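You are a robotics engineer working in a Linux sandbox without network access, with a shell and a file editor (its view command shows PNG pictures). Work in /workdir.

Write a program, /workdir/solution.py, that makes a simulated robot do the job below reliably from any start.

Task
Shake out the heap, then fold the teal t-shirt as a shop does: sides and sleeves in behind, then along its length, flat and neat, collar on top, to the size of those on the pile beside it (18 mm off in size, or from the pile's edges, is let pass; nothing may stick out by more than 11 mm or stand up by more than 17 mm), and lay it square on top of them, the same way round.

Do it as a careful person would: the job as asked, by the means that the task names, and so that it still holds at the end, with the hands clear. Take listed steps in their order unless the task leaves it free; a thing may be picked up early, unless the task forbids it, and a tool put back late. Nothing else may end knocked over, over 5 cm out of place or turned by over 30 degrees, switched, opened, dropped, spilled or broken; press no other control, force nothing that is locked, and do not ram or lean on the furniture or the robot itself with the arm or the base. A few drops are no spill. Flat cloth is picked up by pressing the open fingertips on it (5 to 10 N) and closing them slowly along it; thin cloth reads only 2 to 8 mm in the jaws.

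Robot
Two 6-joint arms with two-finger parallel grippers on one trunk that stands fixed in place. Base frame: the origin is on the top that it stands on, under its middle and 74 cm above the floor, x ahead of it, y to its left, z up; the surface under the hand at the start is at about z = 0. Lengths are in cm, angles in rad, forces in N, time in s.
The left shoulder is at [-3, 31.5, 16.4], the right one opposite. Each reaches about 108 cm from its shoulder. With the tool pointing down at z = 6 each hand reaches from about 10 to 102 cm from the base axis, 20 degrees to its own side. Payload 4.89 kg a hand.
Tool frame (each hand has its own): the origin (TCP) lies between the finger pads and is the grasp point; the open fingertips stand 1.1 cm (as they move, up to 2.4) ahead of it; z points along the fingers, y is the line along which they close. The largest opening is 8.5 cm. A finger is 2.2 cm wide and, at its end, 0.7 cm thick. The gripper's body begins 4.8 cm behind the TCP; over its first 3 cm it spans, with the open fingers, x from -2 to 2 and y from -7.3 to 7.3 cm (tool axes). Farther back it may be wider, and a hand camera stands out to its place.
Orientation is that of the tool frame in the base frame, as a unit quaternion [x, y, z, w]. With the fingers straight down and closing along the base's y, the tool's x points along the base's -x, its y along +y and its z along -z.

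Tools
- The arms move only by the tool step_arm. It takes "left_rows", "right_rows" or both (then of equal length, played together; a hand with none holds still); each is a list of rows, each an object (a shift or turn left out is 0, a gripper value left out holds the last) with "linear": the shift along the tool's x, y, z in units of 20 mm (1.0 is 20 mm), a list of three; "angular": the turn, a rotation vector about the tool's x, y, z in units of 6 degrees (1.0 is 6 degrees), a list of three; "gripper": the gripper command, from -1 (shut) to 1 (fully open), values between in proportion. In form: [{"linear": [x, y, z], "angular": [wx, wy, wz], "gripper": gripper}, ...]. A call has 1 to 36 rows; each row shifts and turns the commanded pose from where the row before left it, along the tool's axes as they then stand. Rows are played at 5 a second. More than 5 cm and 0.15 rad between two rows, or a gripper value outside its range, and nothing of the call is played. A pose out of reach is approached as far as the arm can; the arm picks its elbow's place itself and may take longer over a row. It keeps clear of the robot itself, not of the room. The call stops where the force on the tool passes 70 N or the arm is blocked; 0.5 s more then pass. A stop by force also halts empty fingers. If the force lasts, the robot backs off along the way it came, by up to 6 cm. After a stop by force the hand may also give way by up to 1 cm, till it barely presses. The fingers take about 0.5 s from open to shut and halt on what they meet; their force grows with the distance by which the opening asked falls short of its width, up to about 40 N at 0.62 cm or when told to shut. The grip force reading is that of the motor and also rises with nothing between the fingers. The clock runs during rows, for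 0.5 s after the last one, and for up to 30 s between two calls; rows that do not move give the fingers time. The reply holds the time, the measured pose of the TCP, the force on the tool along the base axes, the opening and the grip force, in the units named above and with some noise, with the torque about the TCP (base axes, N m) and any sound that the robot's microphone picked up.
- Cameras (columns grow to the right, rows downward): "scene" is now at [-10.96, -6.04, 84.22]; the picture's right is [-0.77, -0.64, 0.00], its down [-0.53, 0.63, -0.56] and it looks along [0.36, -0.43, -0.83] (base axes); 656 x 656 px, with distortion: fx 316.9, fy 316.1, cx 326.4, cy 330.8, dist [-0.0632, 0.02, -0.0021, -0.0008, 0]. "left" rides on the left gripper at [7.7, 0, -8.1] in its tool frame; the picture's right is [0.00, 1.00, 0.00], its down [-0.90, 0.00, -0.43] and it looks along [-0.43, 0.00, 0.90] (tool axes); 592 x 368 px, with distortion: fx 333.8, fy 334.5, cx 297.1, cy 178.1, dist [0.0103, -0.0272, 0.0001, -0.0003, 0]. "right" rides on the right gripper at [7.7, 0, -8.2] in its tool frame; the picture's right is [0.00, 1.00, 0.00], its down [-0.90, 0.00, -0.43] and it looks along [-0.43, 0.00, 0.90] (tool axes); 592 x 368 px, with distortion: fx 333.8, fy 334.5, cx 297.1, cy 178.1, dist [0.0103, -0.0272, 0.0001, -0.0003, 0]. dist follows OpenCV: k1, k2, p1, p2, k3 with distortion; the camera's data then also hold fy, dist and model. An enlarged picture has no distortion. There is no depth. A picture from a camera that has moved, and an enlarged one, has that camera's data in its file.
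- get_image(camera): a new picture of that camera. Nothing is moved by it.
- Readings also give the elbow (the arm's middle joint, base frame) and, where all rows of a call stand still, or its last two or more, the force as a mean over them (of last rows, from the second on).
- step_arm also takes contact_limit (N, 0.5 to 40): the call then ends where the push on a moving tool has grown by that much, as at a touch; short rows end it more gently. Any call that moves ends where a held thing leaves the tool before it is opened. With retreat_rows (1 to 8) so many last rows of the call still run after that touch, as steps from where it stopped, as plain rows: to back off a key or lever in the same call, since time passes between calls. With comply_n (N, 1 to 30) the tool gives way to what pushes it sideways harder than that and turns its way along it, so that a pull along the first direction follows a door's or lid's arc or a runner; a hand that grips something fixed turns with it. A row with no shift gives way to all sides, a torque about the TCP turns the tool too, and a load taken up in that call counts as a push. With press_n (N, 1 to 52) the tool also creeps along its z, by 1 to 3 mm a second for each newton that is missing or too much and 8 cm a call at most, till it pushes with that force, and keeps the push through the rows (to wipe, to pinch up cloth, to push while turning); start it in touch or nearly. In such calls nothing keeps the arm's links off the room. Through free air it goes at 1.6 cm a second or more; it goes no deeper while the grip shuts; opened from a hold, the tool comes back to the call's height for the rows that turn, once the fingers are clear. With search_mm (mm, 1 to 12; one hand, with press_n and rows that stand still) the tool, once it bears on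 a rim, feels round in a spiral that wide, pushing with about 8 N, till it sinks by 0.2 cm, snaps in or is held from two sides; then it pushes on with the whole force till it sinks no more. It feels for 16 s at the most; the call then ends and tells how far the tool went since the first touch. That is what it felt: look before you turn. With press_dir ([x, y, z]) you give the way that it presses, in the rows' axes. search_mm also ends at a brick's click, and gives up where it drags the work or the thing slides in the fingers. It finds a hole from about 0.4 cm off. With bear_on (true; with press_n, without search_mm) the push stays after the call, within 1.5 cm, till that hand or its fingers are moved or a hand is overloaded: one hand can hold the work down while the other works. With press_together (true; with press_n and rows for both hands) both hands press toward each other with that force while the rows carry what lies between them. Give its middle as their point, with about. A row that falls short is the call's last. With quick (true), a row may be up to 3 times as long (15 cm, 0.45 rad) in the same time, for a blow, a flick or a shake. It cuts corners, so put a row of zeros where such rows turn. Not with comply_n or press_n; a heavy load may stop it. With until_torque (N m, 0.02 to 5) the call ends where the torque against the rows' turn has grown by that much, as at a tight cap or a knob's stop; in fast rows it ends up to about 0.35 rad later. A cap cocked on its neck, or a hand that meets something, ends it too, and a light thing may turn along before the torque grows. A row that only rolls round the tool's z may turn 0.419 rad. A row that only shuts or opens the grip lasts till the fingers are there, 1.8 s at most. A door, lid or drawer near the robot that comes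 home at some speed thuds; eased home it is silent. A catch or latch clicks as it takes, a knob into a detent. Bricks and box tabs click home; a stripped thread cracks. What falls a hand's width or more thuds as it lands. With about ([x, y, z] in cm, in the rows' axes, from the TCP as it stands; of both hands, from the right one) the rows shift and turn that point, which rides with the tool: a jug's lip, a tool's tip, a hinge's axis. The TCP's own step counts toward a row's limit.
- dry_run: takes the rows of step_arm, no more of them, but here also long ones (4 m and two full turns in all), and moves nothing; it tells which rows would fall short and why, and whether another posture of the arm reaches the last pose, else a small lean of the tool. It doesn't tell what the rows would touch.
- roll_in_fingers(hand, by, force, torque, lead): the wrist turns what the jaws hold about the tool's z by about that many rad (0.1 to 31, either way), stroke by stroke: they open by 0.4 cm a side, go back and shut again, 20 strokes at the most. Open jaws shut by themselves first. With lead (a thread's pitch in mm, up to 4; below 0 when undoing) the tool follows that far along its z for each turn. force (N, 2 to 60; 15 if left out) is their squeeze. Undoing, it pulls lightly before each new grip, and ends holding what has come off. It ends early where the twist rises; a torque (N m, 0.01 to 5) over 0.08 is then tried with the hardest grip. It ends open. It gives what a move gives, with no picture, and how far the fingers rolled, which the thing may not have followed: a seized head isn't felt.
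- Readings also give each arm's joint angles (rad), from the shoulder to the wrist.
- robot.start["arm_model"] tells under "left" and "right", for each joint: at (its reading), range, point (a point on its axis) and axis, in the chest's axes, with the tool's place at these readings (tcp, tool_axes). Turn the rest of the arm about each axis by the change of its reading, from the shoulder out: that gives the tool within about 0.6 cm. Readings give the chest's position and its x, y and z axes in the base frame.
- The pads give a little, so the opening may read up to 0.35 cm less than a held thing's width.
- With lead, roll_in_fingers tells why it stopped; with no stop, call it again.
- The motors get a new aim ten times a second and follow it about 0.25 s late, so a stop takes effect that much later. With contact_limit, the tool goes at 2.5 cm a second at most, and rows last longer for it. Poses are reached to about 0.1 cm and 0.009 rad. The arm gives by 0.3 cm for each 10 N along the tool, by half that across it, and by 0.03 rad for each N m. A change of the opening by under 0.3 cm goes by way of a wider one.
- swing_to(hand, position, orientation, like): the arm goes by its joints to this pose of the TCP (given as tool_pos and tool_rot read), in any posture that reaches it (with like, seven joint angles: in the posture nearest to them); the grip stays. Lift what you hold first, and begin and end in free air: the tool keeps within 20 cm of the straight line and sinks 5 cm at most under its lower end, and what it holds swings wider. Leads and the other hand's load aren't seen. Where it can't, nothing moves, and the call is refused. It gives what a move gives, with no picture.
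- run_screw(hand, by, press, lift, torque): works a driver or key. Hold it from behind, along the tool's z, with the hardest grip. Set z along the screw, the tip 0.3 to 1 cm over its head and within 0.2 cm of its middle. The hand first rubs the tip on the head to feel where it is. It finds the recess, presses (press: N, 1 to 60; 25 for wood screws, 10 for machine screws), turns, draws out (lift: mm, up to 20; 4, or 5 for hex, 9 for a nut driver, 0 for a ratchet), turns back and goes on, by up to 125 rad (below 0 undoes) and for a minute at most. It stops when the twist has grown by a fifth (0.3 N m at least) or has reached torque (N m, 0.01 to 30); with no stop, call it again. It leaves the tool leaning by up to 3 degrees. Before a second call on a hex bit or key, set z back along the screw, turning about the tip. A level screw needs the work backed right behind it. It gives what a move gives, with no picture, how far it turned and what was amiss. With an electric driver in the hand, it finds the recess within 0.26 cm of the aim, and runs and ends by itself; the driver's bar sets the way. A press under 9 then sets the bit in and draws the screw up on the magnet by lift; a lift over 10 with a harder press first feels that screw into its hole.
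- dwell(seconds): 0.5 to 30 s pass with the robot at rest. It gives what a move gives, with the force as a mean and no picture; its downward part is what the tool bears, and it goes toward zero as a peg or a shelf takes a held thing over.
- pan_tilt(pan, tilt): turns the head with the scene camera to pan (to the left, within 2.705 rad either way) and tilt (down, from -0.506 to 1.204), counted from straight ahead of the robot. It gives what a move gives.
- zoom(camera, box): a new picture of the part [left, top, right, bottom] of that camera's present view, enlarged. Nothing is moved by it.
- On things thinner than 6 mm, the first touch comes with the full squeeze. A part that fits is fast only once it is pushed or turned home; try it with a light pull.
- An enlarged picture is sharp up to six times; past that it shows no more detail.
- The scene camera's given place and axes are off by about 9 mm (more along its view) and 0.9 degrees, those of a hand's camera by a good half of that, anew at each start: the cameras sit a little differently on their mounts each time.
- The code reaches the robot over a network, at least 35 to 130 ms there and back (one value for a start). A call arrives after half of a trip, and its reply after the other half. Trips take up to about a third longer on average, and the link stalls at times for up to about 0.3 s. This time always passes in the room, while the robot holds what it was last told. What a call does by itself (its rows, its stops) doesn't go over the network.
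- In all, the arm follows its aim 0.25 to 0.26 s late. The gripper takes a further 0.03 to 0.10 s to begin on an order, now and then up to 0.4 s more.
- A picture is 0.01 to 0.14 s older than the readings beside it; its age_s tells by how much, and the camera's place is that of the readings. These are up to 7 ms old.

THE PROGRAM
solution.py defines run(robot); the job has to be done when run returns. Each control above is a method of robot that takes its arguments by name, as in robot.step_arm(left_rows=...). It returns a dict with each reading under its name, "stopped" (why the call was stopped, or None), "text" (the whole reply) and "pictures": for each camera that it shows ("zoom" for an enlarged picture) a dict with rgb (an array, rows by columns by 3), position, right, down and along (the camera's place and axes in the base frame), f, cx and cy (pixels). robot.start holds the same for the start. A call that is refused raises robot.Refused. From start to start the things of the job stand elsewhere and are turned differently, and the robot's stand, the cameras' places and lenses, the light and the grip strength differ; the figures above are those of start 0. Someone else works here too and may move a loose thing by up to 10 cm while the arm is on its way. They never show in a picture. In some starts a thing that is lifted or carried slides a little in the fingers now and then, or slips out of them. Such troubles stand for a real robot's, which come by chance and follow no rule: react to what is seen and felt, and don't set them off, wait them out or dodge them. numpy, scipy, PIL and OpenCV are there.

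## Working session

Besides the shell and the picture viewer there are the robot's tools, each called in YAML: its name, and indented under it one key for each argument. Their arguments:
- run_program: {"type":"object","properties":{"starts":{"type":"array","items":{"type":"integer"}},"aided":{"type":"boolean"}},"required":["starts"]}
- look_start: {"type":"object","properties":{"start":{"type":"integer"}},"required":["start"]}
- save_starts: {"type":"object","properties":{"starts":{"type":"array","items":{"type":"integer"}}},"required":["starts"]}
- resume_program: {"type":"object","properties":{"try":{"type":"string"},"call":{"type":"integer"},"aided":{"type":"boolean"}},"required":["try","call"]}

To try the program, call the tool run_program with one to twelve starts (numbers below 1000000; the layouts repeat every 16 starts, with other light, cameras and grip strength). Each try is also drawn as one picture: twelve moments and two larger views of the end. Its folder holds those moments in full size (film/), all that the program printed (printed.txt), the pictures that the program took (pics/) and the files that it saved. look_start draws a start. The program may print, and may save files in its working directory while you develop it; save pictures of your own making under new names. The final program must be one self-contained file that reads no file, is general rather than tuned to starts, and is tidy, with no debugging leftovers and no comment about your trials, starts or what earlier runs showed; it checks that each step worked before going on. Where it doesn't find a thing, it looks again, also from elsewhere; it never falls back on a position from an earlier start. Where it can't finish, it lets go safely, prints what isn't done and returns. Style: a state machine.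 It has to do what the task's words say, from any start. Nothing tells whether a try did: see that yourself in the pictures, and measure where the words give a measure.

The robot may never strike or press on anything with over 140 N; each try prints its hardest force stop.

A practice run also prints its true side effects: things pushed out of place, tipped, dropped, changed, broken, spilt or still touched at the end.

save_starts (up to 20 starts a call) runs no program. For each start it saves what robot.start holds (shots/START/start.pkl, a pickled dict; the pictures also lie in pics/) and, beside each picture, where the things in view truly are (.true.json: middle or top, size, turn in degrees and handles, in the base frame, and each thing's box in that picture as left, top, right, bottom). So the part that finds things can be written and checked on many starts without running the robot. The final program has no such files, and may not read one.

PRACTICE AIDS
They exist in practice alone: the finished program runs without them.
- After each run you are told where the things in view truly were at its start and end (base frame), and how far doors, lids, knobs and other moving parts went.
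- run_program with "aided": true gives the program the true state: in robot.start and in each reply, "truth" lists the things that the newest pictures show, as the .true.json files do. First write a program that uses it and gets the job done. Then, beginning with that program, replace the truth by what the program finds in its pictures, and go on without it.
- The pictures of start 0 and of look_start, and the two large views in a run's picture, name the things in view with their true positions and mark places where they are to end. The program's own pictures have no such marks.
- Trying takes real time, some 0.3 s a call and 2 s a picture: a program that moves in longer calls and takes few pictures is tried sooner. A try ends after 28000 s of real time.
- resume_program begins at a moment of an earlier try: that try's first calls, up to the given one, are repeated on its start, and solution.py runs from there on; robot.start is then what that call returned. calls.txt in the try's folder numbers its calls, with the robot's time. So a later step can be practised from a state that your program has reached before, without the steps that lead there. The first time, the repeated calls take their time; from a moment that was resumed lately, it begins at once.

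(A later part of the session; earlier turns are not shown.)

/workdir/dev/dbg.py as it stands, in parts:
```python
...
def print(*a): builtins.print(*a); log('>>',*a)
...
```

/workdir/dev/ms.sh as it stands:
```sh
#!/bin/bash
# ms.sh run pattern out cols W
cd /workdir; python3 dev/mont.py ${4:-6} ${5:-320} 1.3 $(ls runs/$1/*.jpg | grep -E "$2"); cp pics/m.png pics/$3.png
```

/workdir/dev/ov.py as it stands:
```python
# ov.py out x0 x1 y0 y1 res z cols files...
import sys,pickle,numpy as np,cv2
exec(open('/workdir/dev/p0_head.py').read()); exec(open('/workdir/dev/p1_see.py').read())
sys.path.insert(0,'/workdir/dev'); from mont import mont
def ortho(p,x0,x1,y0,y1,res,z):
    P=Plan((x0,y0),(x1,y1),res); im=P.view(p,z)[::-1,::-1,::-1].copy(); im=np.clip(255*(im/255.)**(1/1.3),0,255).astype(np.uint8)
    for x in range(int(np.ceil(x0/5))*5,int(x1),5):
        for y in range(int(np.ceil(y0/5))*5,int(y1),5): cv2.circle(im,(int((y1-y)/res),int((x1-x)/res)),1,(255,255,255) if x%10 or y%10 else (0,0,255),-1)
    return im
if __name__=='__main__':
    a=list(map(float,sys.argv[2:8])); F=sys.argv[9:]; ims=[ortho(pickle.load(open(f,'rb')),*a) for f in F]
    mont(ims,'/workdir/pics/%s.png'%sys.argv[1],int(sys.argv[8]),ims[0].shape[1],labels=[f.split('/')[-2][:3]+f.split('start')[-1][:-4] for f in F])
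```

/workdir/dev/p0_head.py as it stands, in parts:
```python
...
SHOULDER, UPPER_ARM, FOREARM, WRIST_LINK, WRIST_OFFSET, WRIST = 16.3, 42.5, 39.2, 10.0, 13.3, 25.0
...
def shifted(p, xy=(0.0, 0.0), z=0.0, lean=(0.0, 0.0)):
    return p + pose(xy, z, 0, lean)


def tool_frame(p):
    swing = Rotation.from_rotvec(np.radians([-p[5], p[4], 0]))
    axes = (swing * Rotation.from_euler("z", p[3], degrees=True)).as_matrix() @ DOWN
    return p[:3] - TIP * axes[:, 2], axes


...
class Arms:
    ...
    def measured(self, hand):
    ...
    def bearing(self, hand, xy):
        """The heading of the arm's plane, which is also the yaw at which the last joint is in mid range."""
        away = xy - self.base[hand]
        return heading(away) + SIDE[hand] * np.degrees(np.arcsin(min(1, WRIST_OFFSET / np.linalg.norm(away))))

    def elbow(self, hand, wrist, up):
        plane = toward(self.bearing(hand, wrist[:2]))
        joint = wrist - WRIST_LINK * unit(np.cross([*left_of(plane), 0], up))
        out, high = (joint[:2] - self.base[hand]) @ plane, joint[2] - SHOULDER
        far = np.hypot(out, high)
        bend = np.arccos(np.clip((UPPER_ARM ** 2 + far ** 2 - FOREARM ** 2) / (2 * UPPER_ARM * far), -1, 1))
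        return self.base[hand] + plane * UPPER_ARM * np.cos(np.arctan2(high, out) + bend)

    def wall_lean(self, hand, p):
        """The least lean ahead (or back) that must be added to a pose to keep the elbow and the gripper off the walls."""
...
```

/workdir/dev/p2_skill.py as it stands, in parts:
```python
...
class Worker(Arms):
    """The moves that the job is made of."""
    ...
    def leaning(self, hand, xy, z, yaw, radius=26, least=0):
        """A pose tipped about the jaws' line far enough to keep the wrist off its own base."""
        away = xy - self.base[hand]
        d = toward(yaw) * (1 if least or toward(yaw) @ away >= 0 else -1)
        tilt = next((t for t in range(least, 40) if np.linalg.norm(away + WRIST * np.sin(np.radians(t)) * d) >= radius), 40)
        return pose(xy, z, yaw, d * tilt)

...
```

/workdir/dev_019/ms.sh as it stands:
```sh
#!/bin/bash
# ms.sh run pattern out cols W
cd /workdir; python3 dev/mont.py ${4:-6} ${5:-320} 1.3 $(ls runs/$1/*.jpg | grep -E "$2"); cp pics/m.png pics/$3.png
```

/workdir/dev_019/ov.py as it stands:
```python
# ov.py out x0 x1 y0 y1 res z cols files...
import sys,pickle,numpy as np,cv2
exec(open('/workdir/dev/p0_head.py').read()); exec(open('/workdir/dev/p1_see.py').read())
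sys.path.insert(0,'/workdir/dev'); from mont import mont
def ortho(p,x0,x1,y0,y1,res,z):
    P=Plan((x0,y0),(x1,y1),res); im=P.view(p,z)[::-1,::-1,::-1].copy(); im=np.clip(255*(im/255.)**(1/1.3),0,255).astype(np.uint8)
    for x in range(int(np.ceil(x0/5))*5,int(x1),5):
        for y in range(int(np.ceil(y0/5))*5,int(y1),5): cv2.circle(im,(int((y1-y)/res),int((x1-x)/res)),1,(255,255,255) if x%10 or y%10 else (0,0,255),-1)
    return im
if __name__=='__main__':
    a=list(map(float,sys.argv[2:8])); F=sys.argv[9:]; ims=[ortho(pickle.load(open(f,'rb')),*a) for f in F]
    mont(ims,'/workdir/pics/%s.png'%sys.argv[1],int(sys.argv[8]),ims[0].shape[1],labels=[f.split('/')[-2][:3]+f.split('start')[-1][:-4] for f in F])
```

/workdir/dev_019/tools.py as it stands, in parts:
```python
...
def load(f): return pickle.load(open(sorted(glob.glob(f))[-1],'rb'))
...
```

```bash
cd /workdir && dev/ms.sh 020_start19 '/01[789]_|/02[0-5]_' a 3 480; cat dev/mont.py; sed -n '60,72p' runs/020_start19/calls.txt | cut -c1-300; ls runs/020_start19/film
```

```text
import sys, cv2, numpy as np, os
def mont(files,out,cols=3,W=600,H=None,gain=1.0,labels=None):
    ims=[]
    for k,f in enumerate(files):
        im=cv2.imread(f) if isinstance(f,str) else f
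        if im is None: continue
        s=W/im.shape[1]
        if H: s=min(s,H/im.shape[0])
        im=cv2.resize(im,None,fx=s,fy=s,interpolation=cv2.INTER_AREA if s<1 else cv2.INTER_CUBIC)
        if gain!=1: im=np.clip(255*(im/255.)**(1/gain),0,255).astype(np.uint8)
        lab=labels[k] if labels else (os.path.basename(f)[:-4] if isinstance(f,str) else str(k))
        cv2.putText(im,lab,(4,14),0,0.45,(0,255,255),1); ims.append(im)
    rows=[]
    for r in range(0,len(ims),cols):
        g=ims[r:r+cols]; h=max(i.shape[0] for i in g)
        row=np.zeros((h,W*min(cols,len(ims)),3),np.uint8)
        for k,i in enumerate(g): row[:i.shape[0],k*W:k*W+i.shape[1]]=i[:,:W]
        rows.append(row)
    cv2.imwrite(out,np.vstack(rows))
if __name__=='__main__':
    cols,W,gain=int(sys.argv[1]),int(sys.argv[2]),float(sys.argv[3])
    mont(sys.argv[4:],'/workdir/pics/m.png',cols,W,gain=gain)
60 91.2 s step_arm
61 92.7 s step_arm
62 96.3 s step_arm
63 99.6 s step_arm
64 102.3 s step_arm
65 102.4 s zoom
66 106.9 s step_arm
67 107.7 s step_arm
68 114.0 s step_arm
69 115.9 s step_arm
70 115.9 s zoom
71 119.5 s step_arm
72 119.5 s get_image
00_0s.png
01_9s.png
02_23s.png
03_43s.png
04_57s.png
05_76s.png
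06_89s.png
07_114s.png
08_130s.png
09_156s.png
10_178s.png
11_211s.png
```

View /workdir/pics/a.png

```text
read_image /workdir/pics/a.png failed: ret.returncode=1, ret.stderr=b'convert: the picture is 1440x5280 pixels; each side may be at most 4096\n'
```

```bash
cd /workdir && dev/ms.sh 020_start19 '19/01[789]_|19/02[0-5]_' a 3 480; python3 -c "
import cv2;print(cv2.imread('pics/a.png').shape)"
```

```text
(1440, 1440, 3)
```

View /workdir/pics/a.png

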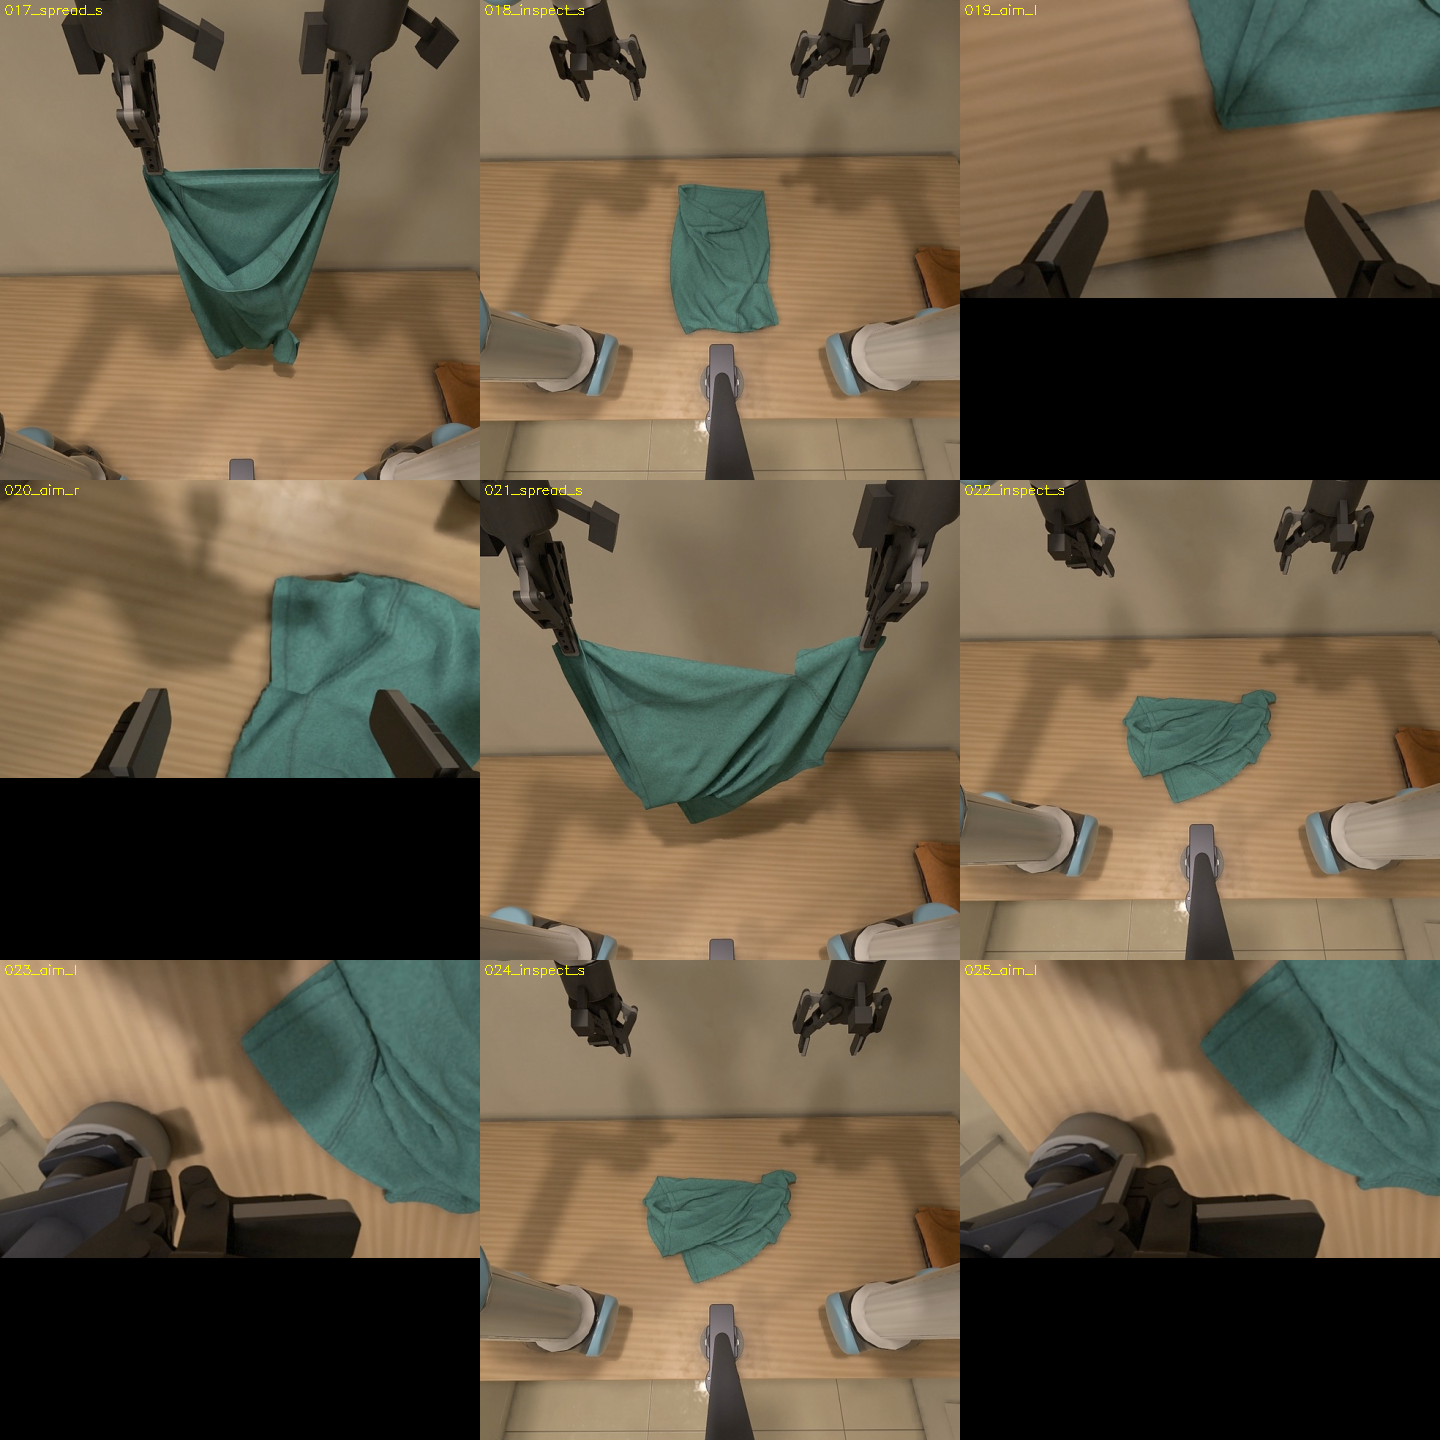

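```bash
cd /workdir && grep -l 'o0.0 g0' runs/*/log.txt; grep -h 'passed its limit' runs/*/log.txt | grep '!' | cut -c1-110; python3 dev/ov.py a 8 68 -30 30 0.16 0.8 4 runs/020_start22/03[4589]_overview_s.pkl runs/020_start21/0{29,30,33,34,37}_overview_s.pkl runs/020_start28/0{30,31,34}_overview_s.pkl; ls runs/020_start22 | grep overview.*jpg | tr '\n' ' '
```

```text
runs/020_start19/log.txt
    ! stopped in row 8 (right hand): the force on the tool passed its limit at 70 N (the readings are from aft
    ! stopped in row 19 (left hand): the force on the tool passed its limit at 76 N (the readings are from aft
    ! stopped in row 16 (right hand): the force on the tool passed its limit at 78 N (the readings are from af
010_overview_s.jpg 012_overview_s.jpg 034_overview_s.jpg 035_overview_s.jpg 038_overview_s.jpg 039_overview_s.jpg 046_overview_s.jpg 
```

View /workdir/pics/a.png

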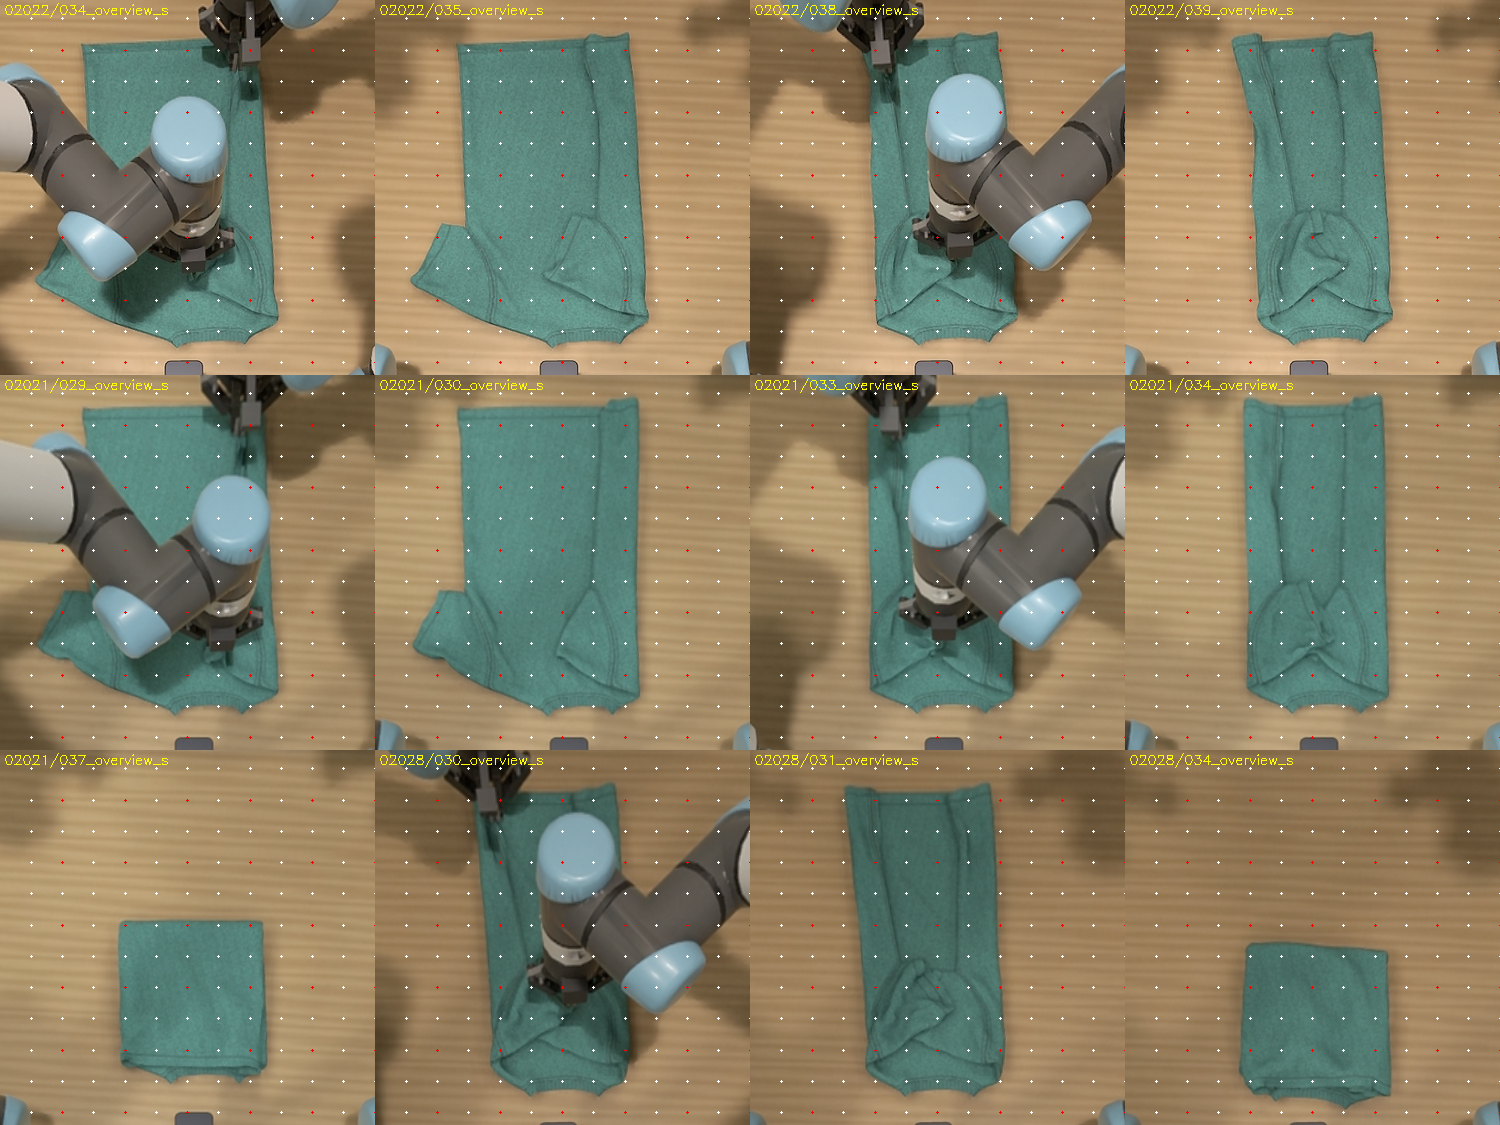

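```bash
cd /workdir && python3 -c "
import pickle,numpy as np
for f in ['020_start21/034_overview_s','020_start21/037_overview_s','020_start28/031_overview_s','020_start28/034_overview_s']:
    p=pickle.load(open('runs/'+f+'.pkl','rb'))
    for t in p['truth']:
        print(f[4:],{k:v for k,v in t.items() if k not in('box',)})
" | cut -c1-600; grep -h 'strip\|folded shirt:\|second\|excess\|first fold' runs/020_start2[128]/log.txt
```

```text
start21/034_overview_s {'name': 'teal t-shirt', 'centre': [36.4, 0.2, 0.7], 'corners': [[61.9, 11.6, 0.3], [17.1, 11.2, 1.2], [15.9, -11.1, 1.1], [62.4, -10.0, 1.0]], 'top_z': 3.0}
start21/037_overview_s {'name': 'teal t-shirt', 'centre': [27.7, -0.2, 1.2], 'corners': [[38.2, 11.3, 1.8], [16.6, 10.9, 1.4], [15.3, -10.6, 1.9], [38.3, -10.8, 1.7]], 'top_z': 3.7}
start28/031_overview_s {'name': 'teal t-shirt', 'centre': [36.8, -0.1, 0.7], 'corners': [[62.4, 12.9, 1.0], [17.1, 9.8, 1.3], [15.6, -10.3, 0.4], [62.3, -10.1, 0.8]], 'top_z': 3.5}
start28/034_overview_s {'name': 'teal t-shirt', 'centre': [25.7, -1.5, 1.2], 'corners': [[15.2, 9.5, 1.4], [13.2, -12.8, 0.9], [35.1, -12.8, 2.0], [37.3, 8.4, 1.6]], 'top_z': 3.8}
  - excess 1.05
>>   first fold -0.5 from its line, slope -0.044, bulge 0.2
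>> 144 s: fold_second_side
#96 fold_side<fold_second_side t 152.8 r1330 | 56.7 7.2 1.2 F 0.2 0.0 0.2 o0.24 g39 | 25.2 -0.0 2.0 F 0.0 0.4 0.5 o0.28 g39
  - excess 0.64
  - second 10.86 [11.33, -0.026, 0.361] [10.578, 0.021, 0.168]
>>   strip: 21.9 x 49.9 at (39.3, -0.7) heading -179, bulge 0.4
>>   folded shirt: 22.9 x 25.5 at (27.6, -0.9) heading -178, bulge 0.2
  - excess 0.44
>>   first fold -0.2 from its line, slope -0.001, bulge 0.1
>> 176 s: fold_second_side
#112 fold_side<fold_second_side t 184.8 r1558 | 55.8 7.2 1.2 F -0.1 0.5 0.2 o0.26 g42 | 26.1 -3.3 1.9 F 0.4 -0.1 0.2 o0.17 g42
  - excess 1.08
  - second 10.93 [10.81, -0.005, 1.194] [10.126, -0.002, 0.156]
>>   strip: 20.9 x 49.4 at (38.1, -1.1) heading -177, bulge 1.8
  - excess 0.34
>>   first fold 0.1 from its line, slope 0.007, bulge 0.2
>> 125 s: fold_second_side
#87 fold_side<fold_second_side t 133.9 r1173 | 57.8 8.8 1.1 F -0.5 1.2 0.5 o0.21 g26 | 28.1 -2.4 2.1 F 0.5 -0.6 -0.4 o0.21 g26
  - excess 0.18
  - second 10.93 [11.589, -0.033, 0.559] [10.48, -0.003, 0.202]
>>   strip: 22.1 x 49.6 at (37.7, 1.3) heading -176, bulge 0.8
>>   folded shirt: 23.0 x 25.6 at (23.9, -0.6) heading 180, bulge 0.3
  - excess 0.62
>>   first fold 0.2 from its line, slope 0.006, bulge 0.4
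>> 258 s: fold_second_side
#166 fold_side<fold_second_side t 266.6 r2130 | 57.6 9.4 1.2 F -0.6 0.4 1.7 o0.23 g26 | 25.1 1.4 2.2 F -0.4 -0.1 0.9 o0.22 g25
  - excess 0.85
  - second 10.93 [11.723, -0.04, 0.258] [10.852, 0.007, 0.333]
>>   strip: 22.6 x 49.1 at (37.0, 1.7) heading -176, bulge 0.4
```

```bash
cd /workdir && dev/ms.sh 020_start26 '26/00[3-9]_|26/01[34]_' a 3 500
```

```text
(no output)
```

View /workdir/pics/a.png

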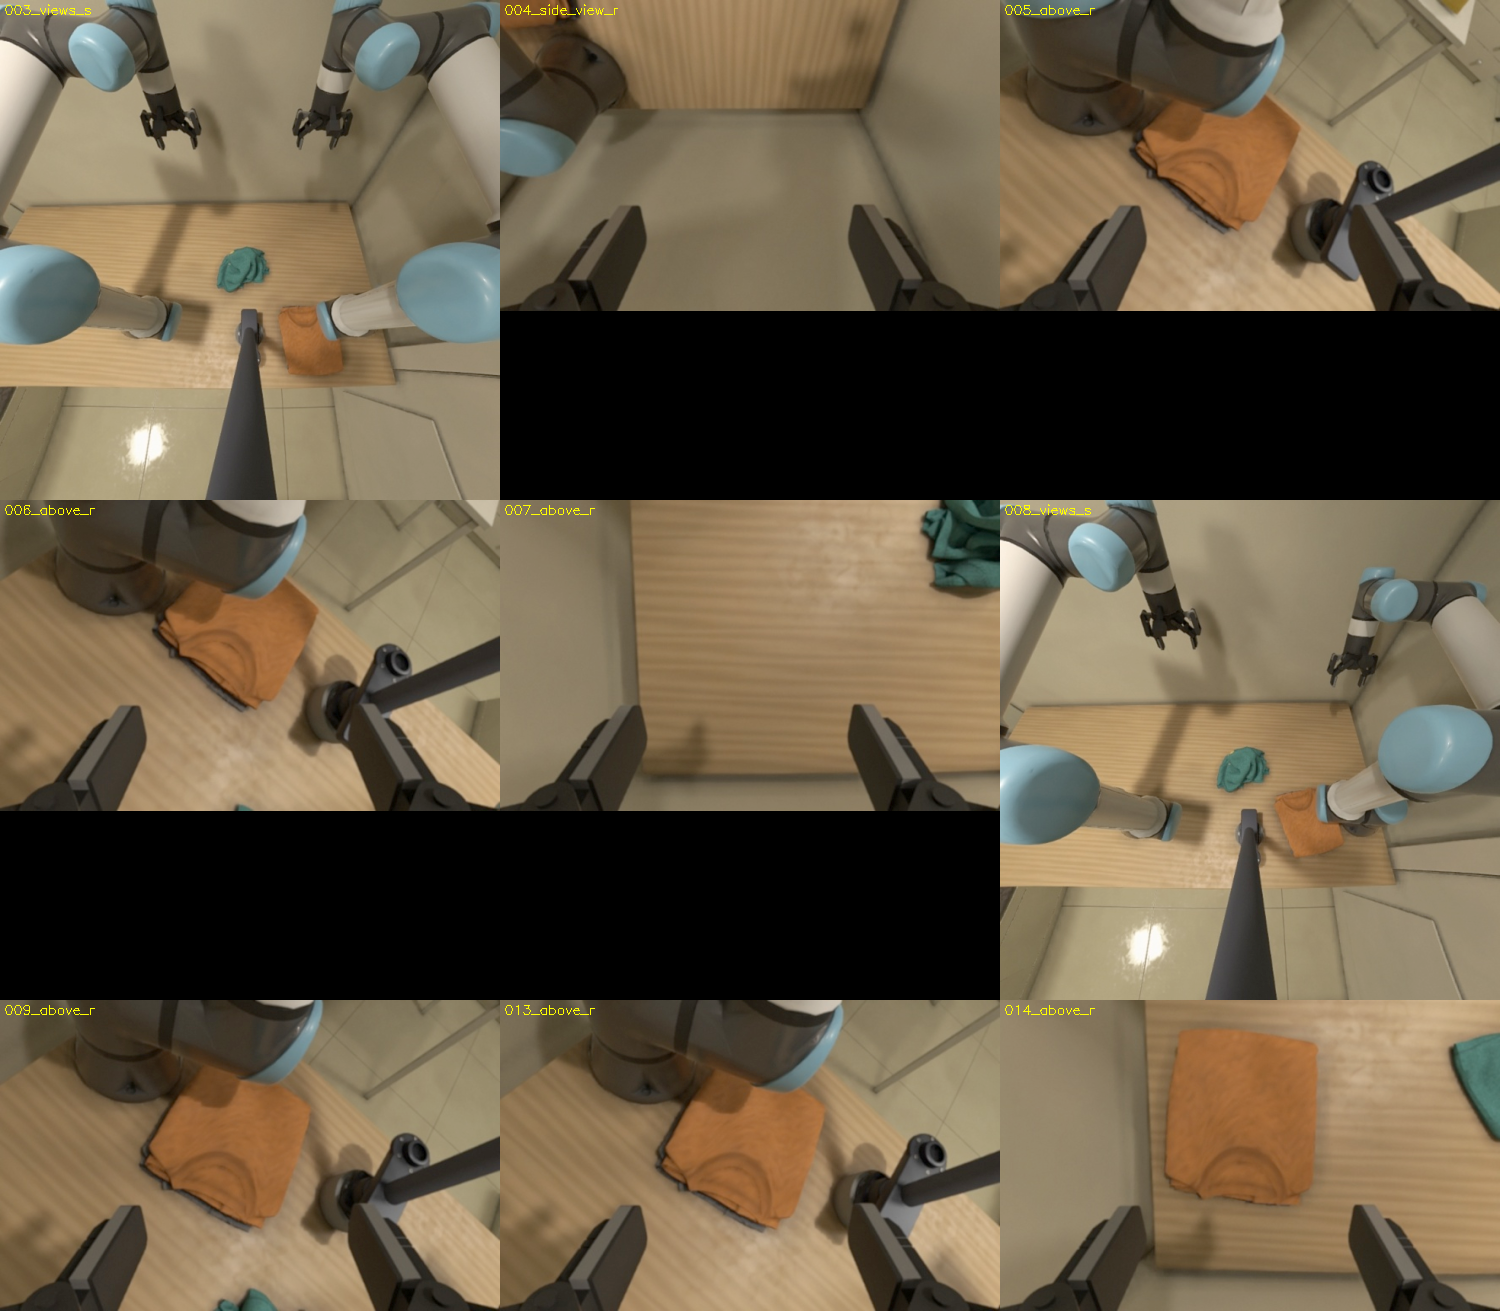

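```bash
cd /workdir && grep -v 'stops so far' runs/020_start26/log.txt | grep -A22 '^#10[4-5] ' | cut -c1-230 | head -36; echo; grep -v 'stops so far' runs/020_start21/log.txt | grep -B3 -A12 '^#13[03] ' | cut -c1-230 | head -40
```

```text
#104 park<lay_ahead t 157.3 r1205 | 45.8 20.0 42.0 F 0.7 -0.7 1.5 o8.54 g0 | 45.6 -20.1 42.3 F -0.2 -0.6 -1.7 o8.52 g0
>> 157 s: inspect
   pic 033_inspect_s #105
>>   misfit flat 1.27, folded once 0.10
#106 pinch<take_pair t 161.1 r1213 | 15.9 12.9 14.0 F 0.1 1.0 1.1 o8.54 g0 | 22.9 -16.2 13.9 F -0.1 0.8 1.1 o8.52 g0
   pic 034_aim_l #107
  - aim left [1.  0.8] 0.05
   pic 035_aim_r #108
  - aim right [ 0.6 -0.2] 0.09
#109 pinch<take_pair t 163.7 r1224 | 17.3 14.4 0.1 F 0.6 -0.1 2.2 o3.59 g0 | 18.0 -16.4 0.7 F 0.4 -0.5 -0.1 o3.62 g0
    ! the right forearm leant on something, up to 26 N
    ! stopped in row 6 (right hand): the arm was blocked (forearm on something outside); the commanded pose is now the measured one
>>   setback: stopped in row 6 (right hand): the arm was blocked (forearm on something outside); the commanded pose is now the measured one
>> 164 s: recover
#110 let_go<recover t 165.8 r1237 | 17.2 14.5 6.0 F 0.0 -0.4 0.0 o4.0 g0 | 18.1 -16.5 6.8 F 0.8 0.0 0.3 o4.01 g0
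    ! the right forearm leant on something, up to 28 N
#111 park<let_go t 168.0 r1240 | 46.1 19.9 41.8 F -0.4 1.0 -0.3 o8.5 g0 | 45.9 -20.1 41.9 F 0.9 0.0 0.2 o8.51 g0
>> 168 s: inspect
   pic 036_inspect_s #112
>>   misfit flat 1.28, folded once 0.09
#113 pinch<take_pair t 171.4 r1245 | 49.8 27.1 14.1 F 0.6 -0.2 0.2 o8.5 g0 | 17.7 15.1 14.0 F 0.1 0.4 0.2 o8.51 g0
   pic 037_aim_l #114
  - aim left [2.4 0.4] 0.19

   pic 042_spread_s #128
  - spread corners width 53.70 front False
#129 release<lay_ahead t 206.6 r1756 | 54.9 27.1 1.3 F -0.5 -1.5 -0.4 o0.22 g39 | 54.6 -27.0 0.9 F -1.4 2.9 1.8 o0.27 g39
#130 release<lay_ahead t 208.9 r1771 | 55.1 30.8 9.4 F 0.5 -0.4 -0.7 o3.02 g0 | 55.0 -30.5 9.1 F -0.8 0.0 -0.5 o3.03 g0
#131 park<lay_ahead t 210.3 r1773 | 46.3 20.4 41.8 F -0.3 0.3 -0.4 o8.54 g0 | 46.2 -19.9 41.7 F -0.6 0.9 0.2 o8.51 g0
>> 210 s: inspect
   pic 043_inspect_s #132
>>   misfit flat 3.31, folded once 0.44
#133 pinch<take_pair t 213.9 r1779 | 39.9 15.1 20.3 F 0.0 -0.1 0.1 o8.54 g0 | 40.6 3.7 20.7 F -1.2 -0.4 0.1 o8.51 g0
    ! left hand out of reach, approached as far as the arm can: row 7 (row 7: the arm would meet the other arm; short by 3.3 cm and 0.157 rad)
    ! right hand out of reach, approached as far as the arm can: row 7 (row 7: the arm would meet the other arm; short by 5.2 cm and 0.262 rad)
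    ! stopped in row 7 (left hand): the arm was blocked (arm near the other arm); the commanded pose is now the measured one
>>   setback: stopped in row 7 (left hand): the arm was blocked (arm near the other arm); the commanded pose is now the measured one
>> 214 s: recover
#134 let_go<recover t 215.9 r1781 | 39.9 14.9 26.3 F 0.8 0.2 -0.5 o4.01 g0 | 40.5 3.7 26.7 F 0.3 0.8 0.1 o4.04 g0
#135 park<let_go t 217.7 r1783 | 46.0 19.9 42.1 F 0.7 -1.2 0.0 o8.53 g0 | 46.0 -19.9 42.3 F 0.4 -0.2 0.5 o8.51 g0
>> 218 s: inspect
   pic 044_inspect_s #136
>>   misfit flat 3.32, folded once 0.44
#137 pinch<take_pair t 221.3 r1788 | 39.2 10.9 14.1 F 0.8 0.0 0.7 o8.53 g0 | 53.2 -27.0 14.2 F -0.3 0.2 0.2 o8.51 g0
   pic 045_aim_l #138
```

```bash
cd /workdir && cat dev/m9.py | head -150; ls dev
```

```text
import os,sys; os.makedirs('/tmp/mk'+sys.argv[1],exist_ok=True); os.chdir('/tmp/mk'+sys.argv[1]); os.system('rm -f *.jpg *.pkl')
exec(open('/workdir/dev/mock.py').read()); exec(open('/workdir/solution.py').read())
exec(open('/workdir/dev/arm.py').read(),G:={})
CASES={'a':dict(heap=(37,-28),pile=(17.6,-60.3,8),wall=72,side=-80),'b':dict(heap=(26,0),pile=(-2,-22,20),wall=62,side=-52),'c':dict(heap=(27,-42),pile=(11,-76,-17),wall=66,side=-95),'d':dict(heap=(29,-26),pile=(23,-64,-6),wall=66,side=-83)}
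W=dict(CASES[sys.argv[1]]); W['pile']=np.array(W['pile'],float); W.update(z=2,planet=None,front=[True,False],hang=False)
t=np.linspace(0,2*np.pi,30,endpoint=False); blob=np.c_[10*np.cos(t),10*np.sin(t)]; blob[22]*=1.4; W['shirt']=[blob+W['heap']]
def rect(c,a,w,l): return np.array([c+turned(np.array([i*l/2,j*w/2]),np.radians(a)) for i,j in((1,1),(1,-1),(-1,-1),(-1,1))])
def lie(q):
    P=np.vstack([np.linspace(a,b,20,endpoint=False) for a,b in zip(PATTERN,np.roll(PATTERN,-1,0))]); w,d=laid(np.array(q,float),P); n=turned(X,q[3])
    raw=turned(P,q[2])+q[:2]; return [raw-np.minimum(d,0)[:,None]*n, w-np.maximum(d,0)[:,None]*n]
ref=pickle.load(open('/workdir/runs/017_start13/001_flat_s.pkl','rb')); st=dict(pickle.load(open('/workdir/shots/0/start.pkl','rb')),text='',stopped=None)
full=pickle.load(open('/workdir/runs/007_start13/01_start.pkl','rb'))
def pics(cam,box):
    if cam=='scene': p={k:v for k,v in (ref if box else full).items() if k not in('truth','read')}; p['dist']=None; H,Wd=p['rgb'].shape[:2]
    else:
        x,R=M.P[cam]; p=dict(position=x+R@[7.7,0,-8.15],right=R@[0,1,0],down=R@[-.903,0,-.43],along=R@[-.43,0,.903],f=334.,cx=297.,cy=178.); H,Wd=368,592
    u,v=np.meshgrid(np.arange(Wd),np.arange(H)); d=((u-p['cx'])/p['f'])[...,None]*p['right']+((v-p['cy'])/p.get('fy',p['f']))[...,None]*p['down']+p['along']
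    P=p['position']+d*(-p['position'][2]/np.minimum(d[...,2],-1e-3))[...,None]
    im=np.empty((H,Wd,3),np.uint8); im[:]=(170,150,116); im[(P[...,0]<W['wall'])&(P[...,1]>W['side'])&(P[...,1]<75)]=(190,150,98)
    def fill(poly,z,c):
        Q=np.c_[poly,np.full(len(poly),z)]-p['position']; zz=np.maximum(Q@p['along'],2)
        uv=np.c_[p['f']*(Q@p['right'])/zz+p['cx'],p.get('fy',p['f'])*(Q@p['down'])/zz+p['cy']]
        if (Q@p['along']).min()>2: cv2.fillPoly(im,[np.round(uv*16).astype(np.int32)],c,shift=4)
    c,a=W['pile'][:2],W['pile'][2]; fill(rect(c,a,21,23.7),3.1,(185,108,50)); fill(rect(c+7*toward(a),a,8,0.6),4.1,(150,88,40))
    for poly in W['shirt']: fill(poly,W['z'],(66,110,98))
    if W['planet'] is not None and not(box and box[1]==20): fill(blob*.25+W['planet'],W['z'],(200,165,60))
    if box and box[1]==20 and W['hang']: fill(blob*.25+W['shirt'][0].mean(0),W['z'],(200,165,60))
    return dict(p,rgb=im)
M=Mock(st,pics); _out=M.out; Q={'left':G['L'].at.copy(),'right':G['Rr'].at.copy()}; done=[0]
def out():
    worst={}
    for T in M.trace[done[0]:]:
        pts={}
        for A in(G['L'],G['Rr']):
            x,R=T[A.h]; q,e=A.ik(x,R,Q[A.h],25); Q[A.h]=q; _,_,P,Ax=A.fk(q); g=3.9+3.4*M.o[A.h+'_opening']/8.5 if 0 else 6.4+.9*M.o[A.h+'_opening']/8.5
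            n=Ax[1]*np.sign(Ax[1]@(P[5]-P[0])); hv=lambda p:p-n*(n@(p-P[0]))
            balls=[(hv(P[2])+13.8*n,6.5),(hv(P[2]),6),(hv(P[3]),5),(P[5],5),(x-18*R[:,2],4.5),(x+R@[7.7,0,-8.2],2),(x+R@[0,g-1,-7],1),(x+R@[0,1-g,-7],1)]
            bad={'ik':0.3-e,'wall':min(W['wall']+2-b[0]-r for b,r in balls)-.5,'side':min(b[1]-r-W['side']+2 for b,r in balls)-1.5,'q6':(3.0-abs(q[5]))*57,'cam':x[2]+(R@[7.7,0,-8.2])[2]-6.5,'rad':np.linalg.norm(P[5][:2]-P[0][:2])-22.5}
            for k,v in bad.items():
                if v<0 and v<worst.get((A.h,k),(0,))[0]: worst[A.h,k]=(round(v,1),x.round(0))
            seg=lambda a,b,r,nm:[(a+(b-a)*t,r,nm) for t in np.linspace(0,1,7)]
            sh=np.r_[P[0][:2],16.3]; pts[A.h]=seg(sh,sh+14*n,6.3,'hous')+seg(sh+13.8*n,hv(P[2])+13.8*n,5.5,'upper')+seg(hv(P[2]),hv(P[3]),4.5,'fore')+seg(P[5],x-9*R[:,2],4.3,'wrist')+seg(x-9*R[:,2],x,2,'fing')+[(balls[5][0],2.3,'cam'),(*balls[6],'kn'),(*balls[7],'kn')]
            mast=seg(np.array([-1,0,0.]),np.array([-6,0,60.]),4,'mast')+seg(np.array([-1,0,12.]),np.array([4,0,12.]),3,'plate')
            v=min((np.linalg.norm(a-b)-r-s_-.5,m,k) for a,r,m in pts[A.h][21:] for b,s_,k in mast+pts[A.h][:14])
            if v[0]<0 and v[0]<worst.get((A.h,'self'),(0,))[0]: worst[A.h,'self']=(round(v[0],1),v[1:],x.round(0))
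        Lp,Rp=(np.array([np.r_[a,r] for a,r,_ in pts[h]]) for h in HANDS); D=np.linalg.norm(Lp[:,None,:3]-Rp[:,:3],axis=-1)-Lp[:,3:]-Rp[:,3]-1; i,j=np.unravel_index(D.argmin(),D.shape)
        if D.min()<worst.get(('both','gap'),(0,))[0]: worst['both','gap']=(round(D.min(),1),pts['left'][i][2],pts['right'][j][2],T['left'][0].round(0),T['right'][0].round(0))
    for k,v in worst.items(): log('XX',_D.get('state'),*k,*v)
    done[0]=len(M.trace)
    for h in Q: M.o[h+'_joint angles']=list(np.insert(Q[h],2,0))
    return _out()
M.out=out; _step=M.step_arm
def step(contact_limit=None,**k):
    if contact_limit:
        n=len(k.get('left_rows') or k['right_rows']); keep=3 if 'left_rows' not in k else int(n*.55)
        k={a:v[:keep] for a,v in k.items()}
    return _step(**k)
M.step_arm=step
def after(cls,name,f):
    g=getattr(cls,name)
    def h(s,*a,**k):
        _D['state']=name; r=g(s,*a,**k); f(s,*a); return r
    h.__name__=name; setattr(cls,name,h)
def line(s):
    sd=SIDE[s.holder]; y=s.worker.at[s.holder][1]; W.update(z=.5,shirt=[np.array([[36,y],[44,y-sd*28],[37,y-sd*44],[28,y-sd*30]])])
after(Job,'shake_out',line)
def ahead(s,y,w,drop,hem):
    far=s.worker.wall
    if hem: W.update(planet=None,shirt=lie([min(58,far-9)+3.5-23.9,0,np.pi/2,0,-200]))
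    elif s.hung_by=='corners': dx=min(53,far-11)-53; W['shirt']=lie([49.1+dx,y,.95,-3.12,-53.24-dx])
    else: dx=min(53,far-11)-54; W['shirt']=lie([41.9+dx,y,4.66,3.08,-54.27-dx]); W['hang']=True
after(Job,'lay_ahead',ahead)
def across(s,drop): x=min(36,s.worker.wall-26.5); W.update(shirt=lie([x,6.5,0,0,-200]),planet=np.array([x,13.5]),hang=False)
after(Job,'lay_across',across)
after(Job,'slide_pile',lambda s,g:W.update(pile=np.array([*g,0])))
_rel=Worker.release
def rel(s,*a):
    _rel(s,*a); J=_D['job']; nm=[f for f in(sys._getframe(1).f_code.co_name,)][0]
    if nm=='fold_side':
        P=np.vstack([np.linspace(a,b,20,endpoint=False) for a,b in zip(PATTERN,np.roll(PATTERN,-1,0))]); W.setdefault('c',J.centre.copy()); P=turned(P,np.pi/2)+W['c']
        P[:,1]=np.maximum(P[:,1],-11)
        if W.get('one'): P[:,1]=np.minimum(P[:,1],10.6)
        W.update(shirt=[P],one=True,z=.8)
    if nm=='fold_length': P=W['shirt'][0].copy(); P[:,0]=np.minimum(P[:,0],W['c'][0]+1.3); W.update(shirt=[P],z=1.3)
    if nm=='stack': W.update(shirt=[rect(W['pile'][:2],0,21.2,24.3)],z=5.3,planet=W['pile'][:2]-[5,0])
Worker.release=rel
def pushed(s,hand,a,b,an):
    W['pile'][:2]+=b-a; W.update(shirt=[rect(W['pile'][:2],0,21.2,24.3)],planet=W['pile'][:2]-[5,0])
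after(Worker,'push',pushed)
for n in('survey','pick_up','take_far_corner','spread','inspect','fold_first_side','fold_second_side','fold_length','fetch_pile','stack','check_stack','clear_table','change_hands'): after(Job,n,lambda *a:0)
builtins.print,_p=(lambda *a,**k:_p(*a,**k) if k else None),builtins.print
MOST_VISITS.update(recover=1,spread=5)
try: run(M)
finally: _p(''.join(l for l in open('log.txt') if l.startswith(('>>','XX','  - flat','  - spread'))))
arm.py
build.sh
dbg.py
e1.py
e10.py
e11.py
e2.py
e3.py
e4.py
e5.py
e6.py
e7.py
e8.py
e9.py
fold.py
lib0.py
lib1.py
m6.py
m7.py
m8.py
m9.py
mock.py
mont.py
ms.sh
ov.py
overs.py
p0_head.py
p1_see.py
p2_skill.py
p3_job.py
shape.py
sub.py
t1.py
t2.py
t3.py
t4.py
tools.py
topview.py
unfold.py
vis_old.py
```

```bash
cd /workdir && cat > /tmp/t.py <<'E'
import os,sys,pickle; os.chdir('/tmp')
src=''.join(open('/workdir/dev/'+f).read() for f in('p0_head.py','p1_see.py','p2_skill.py','p3_job.py')); exec(src)
np.set_printoptions(precision=1,suppress=True,linewidth=200)
st=pickle.load(open('/workdir/shots/0/start.pkl','rb'))
class R: start=st
w=Worker(R); w.wall=63; w.side_wall['right']=51.2
import glob
for f in sorted(glob.glob('/workdir/runs/020_start26/*_r.pkl')):
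    w.reading=r=pickle.load(open(f,'rb'))['read']; p=w.measured('right'); pl,ax=tool_frame(p)
    e=w.elbow('right',p[:3]-WRIST*ax[:,2],-ax[:,2])
    if e[1]<-40 or r['right_elbow'][1]<-40: print(f[-16:],p,'model',e,'true',r['right_elbow'],'q0 %.0f'%np.degrees(r['right_joint angles'][0]),'bear %.0f'%w.bearing('right',(p[:3]-WRIST*ax[:,2])[:2]))
w.reading=pickle.load(open('/workdir/runs/020_start26/035_aim_r.pkl','rb'))['read']; yaw=w.measured('right')[3]
for z in (3.5,.3):
  p=w.leaning('right',np.array([18,-16.4]),z,yaw); l=w.wall_lean('right',p); p=shifted(p,lean=(l,0)); pl,ax=tool_frame(p); print(p,l,w.elbow('right',p[:3]-WRIST*ax[:,2],-ax[:,2]),w.bearing('right',(p[:3]-WRIST*ax[:,2])[:2]))
E
python3 /tmp/t.py; cat dev/arm.py | head -50
```

```text
002_survey_r.pkl [ 46.1 -19.7  42.    0.   -0.   -0. ] model [  1.7 -42.9] true [1.53, -42.13, 58.59] q0 12 bear 12
_side_view_r.pkl [ 38.  -25.9  42.1 -89.8  -0.2  17.9] model [ -4.  -45.1] true [-3.72, -44.32, 57.82] q0 18 bear 17
/005_above_r.pkl [ 16.6 -18.6  30.1  45.1  50.4  14.1] model [  0.6 -44.6] true [0.88, -43.32, 58.51] q0 25 bear 25
/006_above_r.pkl [ 18.7 -18.8  30.1  45.   46.4  14.2] model [  0.6 -44.5] true [0.88, -43.32, 58.51] q0 24 bear 25
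/007_above_r.pkl [ 43.  -33.1  29.5  -0.6  20.7   0.1] model [  2.3 -41.6] true [2.74, -41.16, 58.72] q0 -6 bear -6
/009_above_r.pkl [ 19.4 -18.7  30.   45.   42.2  15.1] model [  0.2 -44.8] true [0.62, -43.62, 58.67] q0 25 bear 26
/013_above_r.pkl [ 19.7 -20.7  29.7  44.6  40.7  14.4] model [ -1.8 -45.3] true [-0.83, -44.24, 58.18] q0 23 bear 23
/014_above_r.pkl [ 42.5 -33.8  29.8  -0.2  19.5   2.5] model [  1.3 -41.6] true [1.94, -40.9, 58.89] q0 -5 bear -5
26/021_aim_r.pkl [ 30.5  -5.6  19.6 -29.8   2.2   0.4] model [  2.6 -44.6] true [1.96, -44.57, 58.5] q0 37 bear 38
26/031_aim_r.pkl [ 42.  -20.7  14.4  31.9   0.1   0. ] model [  1.6 -42.9] true [0.69, -42.39, 58.42] q0 12 bear 12
26/035_aim_r.pkl [ 22.9 -16.2  13.9 -87.1  26.2   0.4] model [ -1.8 -45.2] true [-2.28, -44.62, 57.94] q0 22 bear 23
26/043_aim_r.pkl [ 48.  -22.1  13.9  46.4   0.2   0.1] model [  6.8 -41.9] true [5.74, -41.36, 58.89] q0 9 bear 9
26/047_aim_r.pkl [ 31.1 -18.2  14.7  -4.5   8.    0.4] model [ -4.  -45.4] true [-4.86, -44.76, 57.59] q0 19 bear 19
26/051_aim_r.pkl [ 25.7 -14.9  14.2  94.   19.8   0.1] model [ -1.2 -45.2] true [-1.72, -44.59, 57.98] q0 24 bear 24
26/055_aim_r.pkl [ 24.8 -22.9  14.4  24.2  22.4   1.9] model [ -7.1 -44.9] true [-7.21, -44.17, 56.68] q0 12 bear 12
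/057_above_r.pkl [ 40.8 -34.4  30.3   0.1  20.8  -0.2] model [ -0.2 -41.2] true [0.82, -40.69, 58.58] q0 -8 bear -8
[ 18.  -16.4   3.5 -87.1  20.    0. ] 20 [  0.  -45.1] 27.344147562232376
[ 18.  -16.4   0.3 -87.1   6.    0. ] 6 [  1.2 -45.2] 33.46059554435277
exec(open('/workdir/dev/topview.py').read())
S0=pickle.load(open('/workdir/shots/0/start.pkl','rb'))
CH=np.array([0,0,16.4]); IDX=[0,1,3,4,5,6]
class Arm:
    def __init__(s,h,S=S0):
        m=S['arm_model'][h]; s.h=h
        s.at=np.array(m['at'])[IDX]; s.rng=np.array(m['range'])[IDX]; s.pt=np.array(m['point'])[IDX]+CH; s.ax=np.array(m['axis'])[IDX]
        s.ax/=np.linalg.norm(s.ax,axis=1)[:,None]
        s.tcp=np.array(m['tcp'])+CH; s.R=np.array(m['tool_axes']).T
    def fk(s,q):
        R=np.eye(3); t=np.zeros(3); P=[];A=[]
        for i in range(6):
            P.append(R@s.pt[i]+t); A.append(R@s.ax[i])
            r=Rot.from_rotvec(s.ax[i]*(q[i]-s.at[i])).as_matrix()
            t=t+R@(s.pt[i]-r@s.pt[i]); R=R@r
        return R@s.tcp+t,R@s.R,np.array(P),np.array(A)
    def ik(s,p,R,q=None,n=60):
        q=(s.at if q is None else q).copy()
        for _ in range(n):
            x,S,P,A=s.fk(q); e=np.r_[p-x,30*Rot.from_matrix(R@S.T).as_rotvec()]
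            if np.linalg.norm(e)<0.02: break
            J=np.vstack([np.cross(A,x-P).T,30*A.T])
            d=J.T@np.linalg.solve(J@J.T+4*np.eye(6),e); q=np.clip(q+d*min(1,0.3/abs(d).max()),s.rng[:,0],s.rng[:,1])
        return q,np.linalg.norm(e)
    def track(s,poses,q=None):
        q=(s.at if q is None else q).copy()
        for p,R in poses:
            x,S,_,_=s.fk(q); rv=Rot.from_matrix(S.T@R).as_rotvec()
            for u in np.linspace(0.1,1,10): q,e=s.ik(x+(np.array(p)-x)*u,S@Rot.from_rotvec(rv*u).as_matrix(),q)
        return q,e
    def rep(s,p,R,q=None):
        q,e=s.track([(p,R)],q); x,S,P,A=s.fk(q)
        print(s.h,np.array(p,float),'err %.1f'%e,'q',q,'elbow',P[2].round(0),'w1',P[3].round(0),'w2',P[4].round(0),'w3',P[5].round(0))
        return q
L,Rr=Arm('left'),Arm('right')
```

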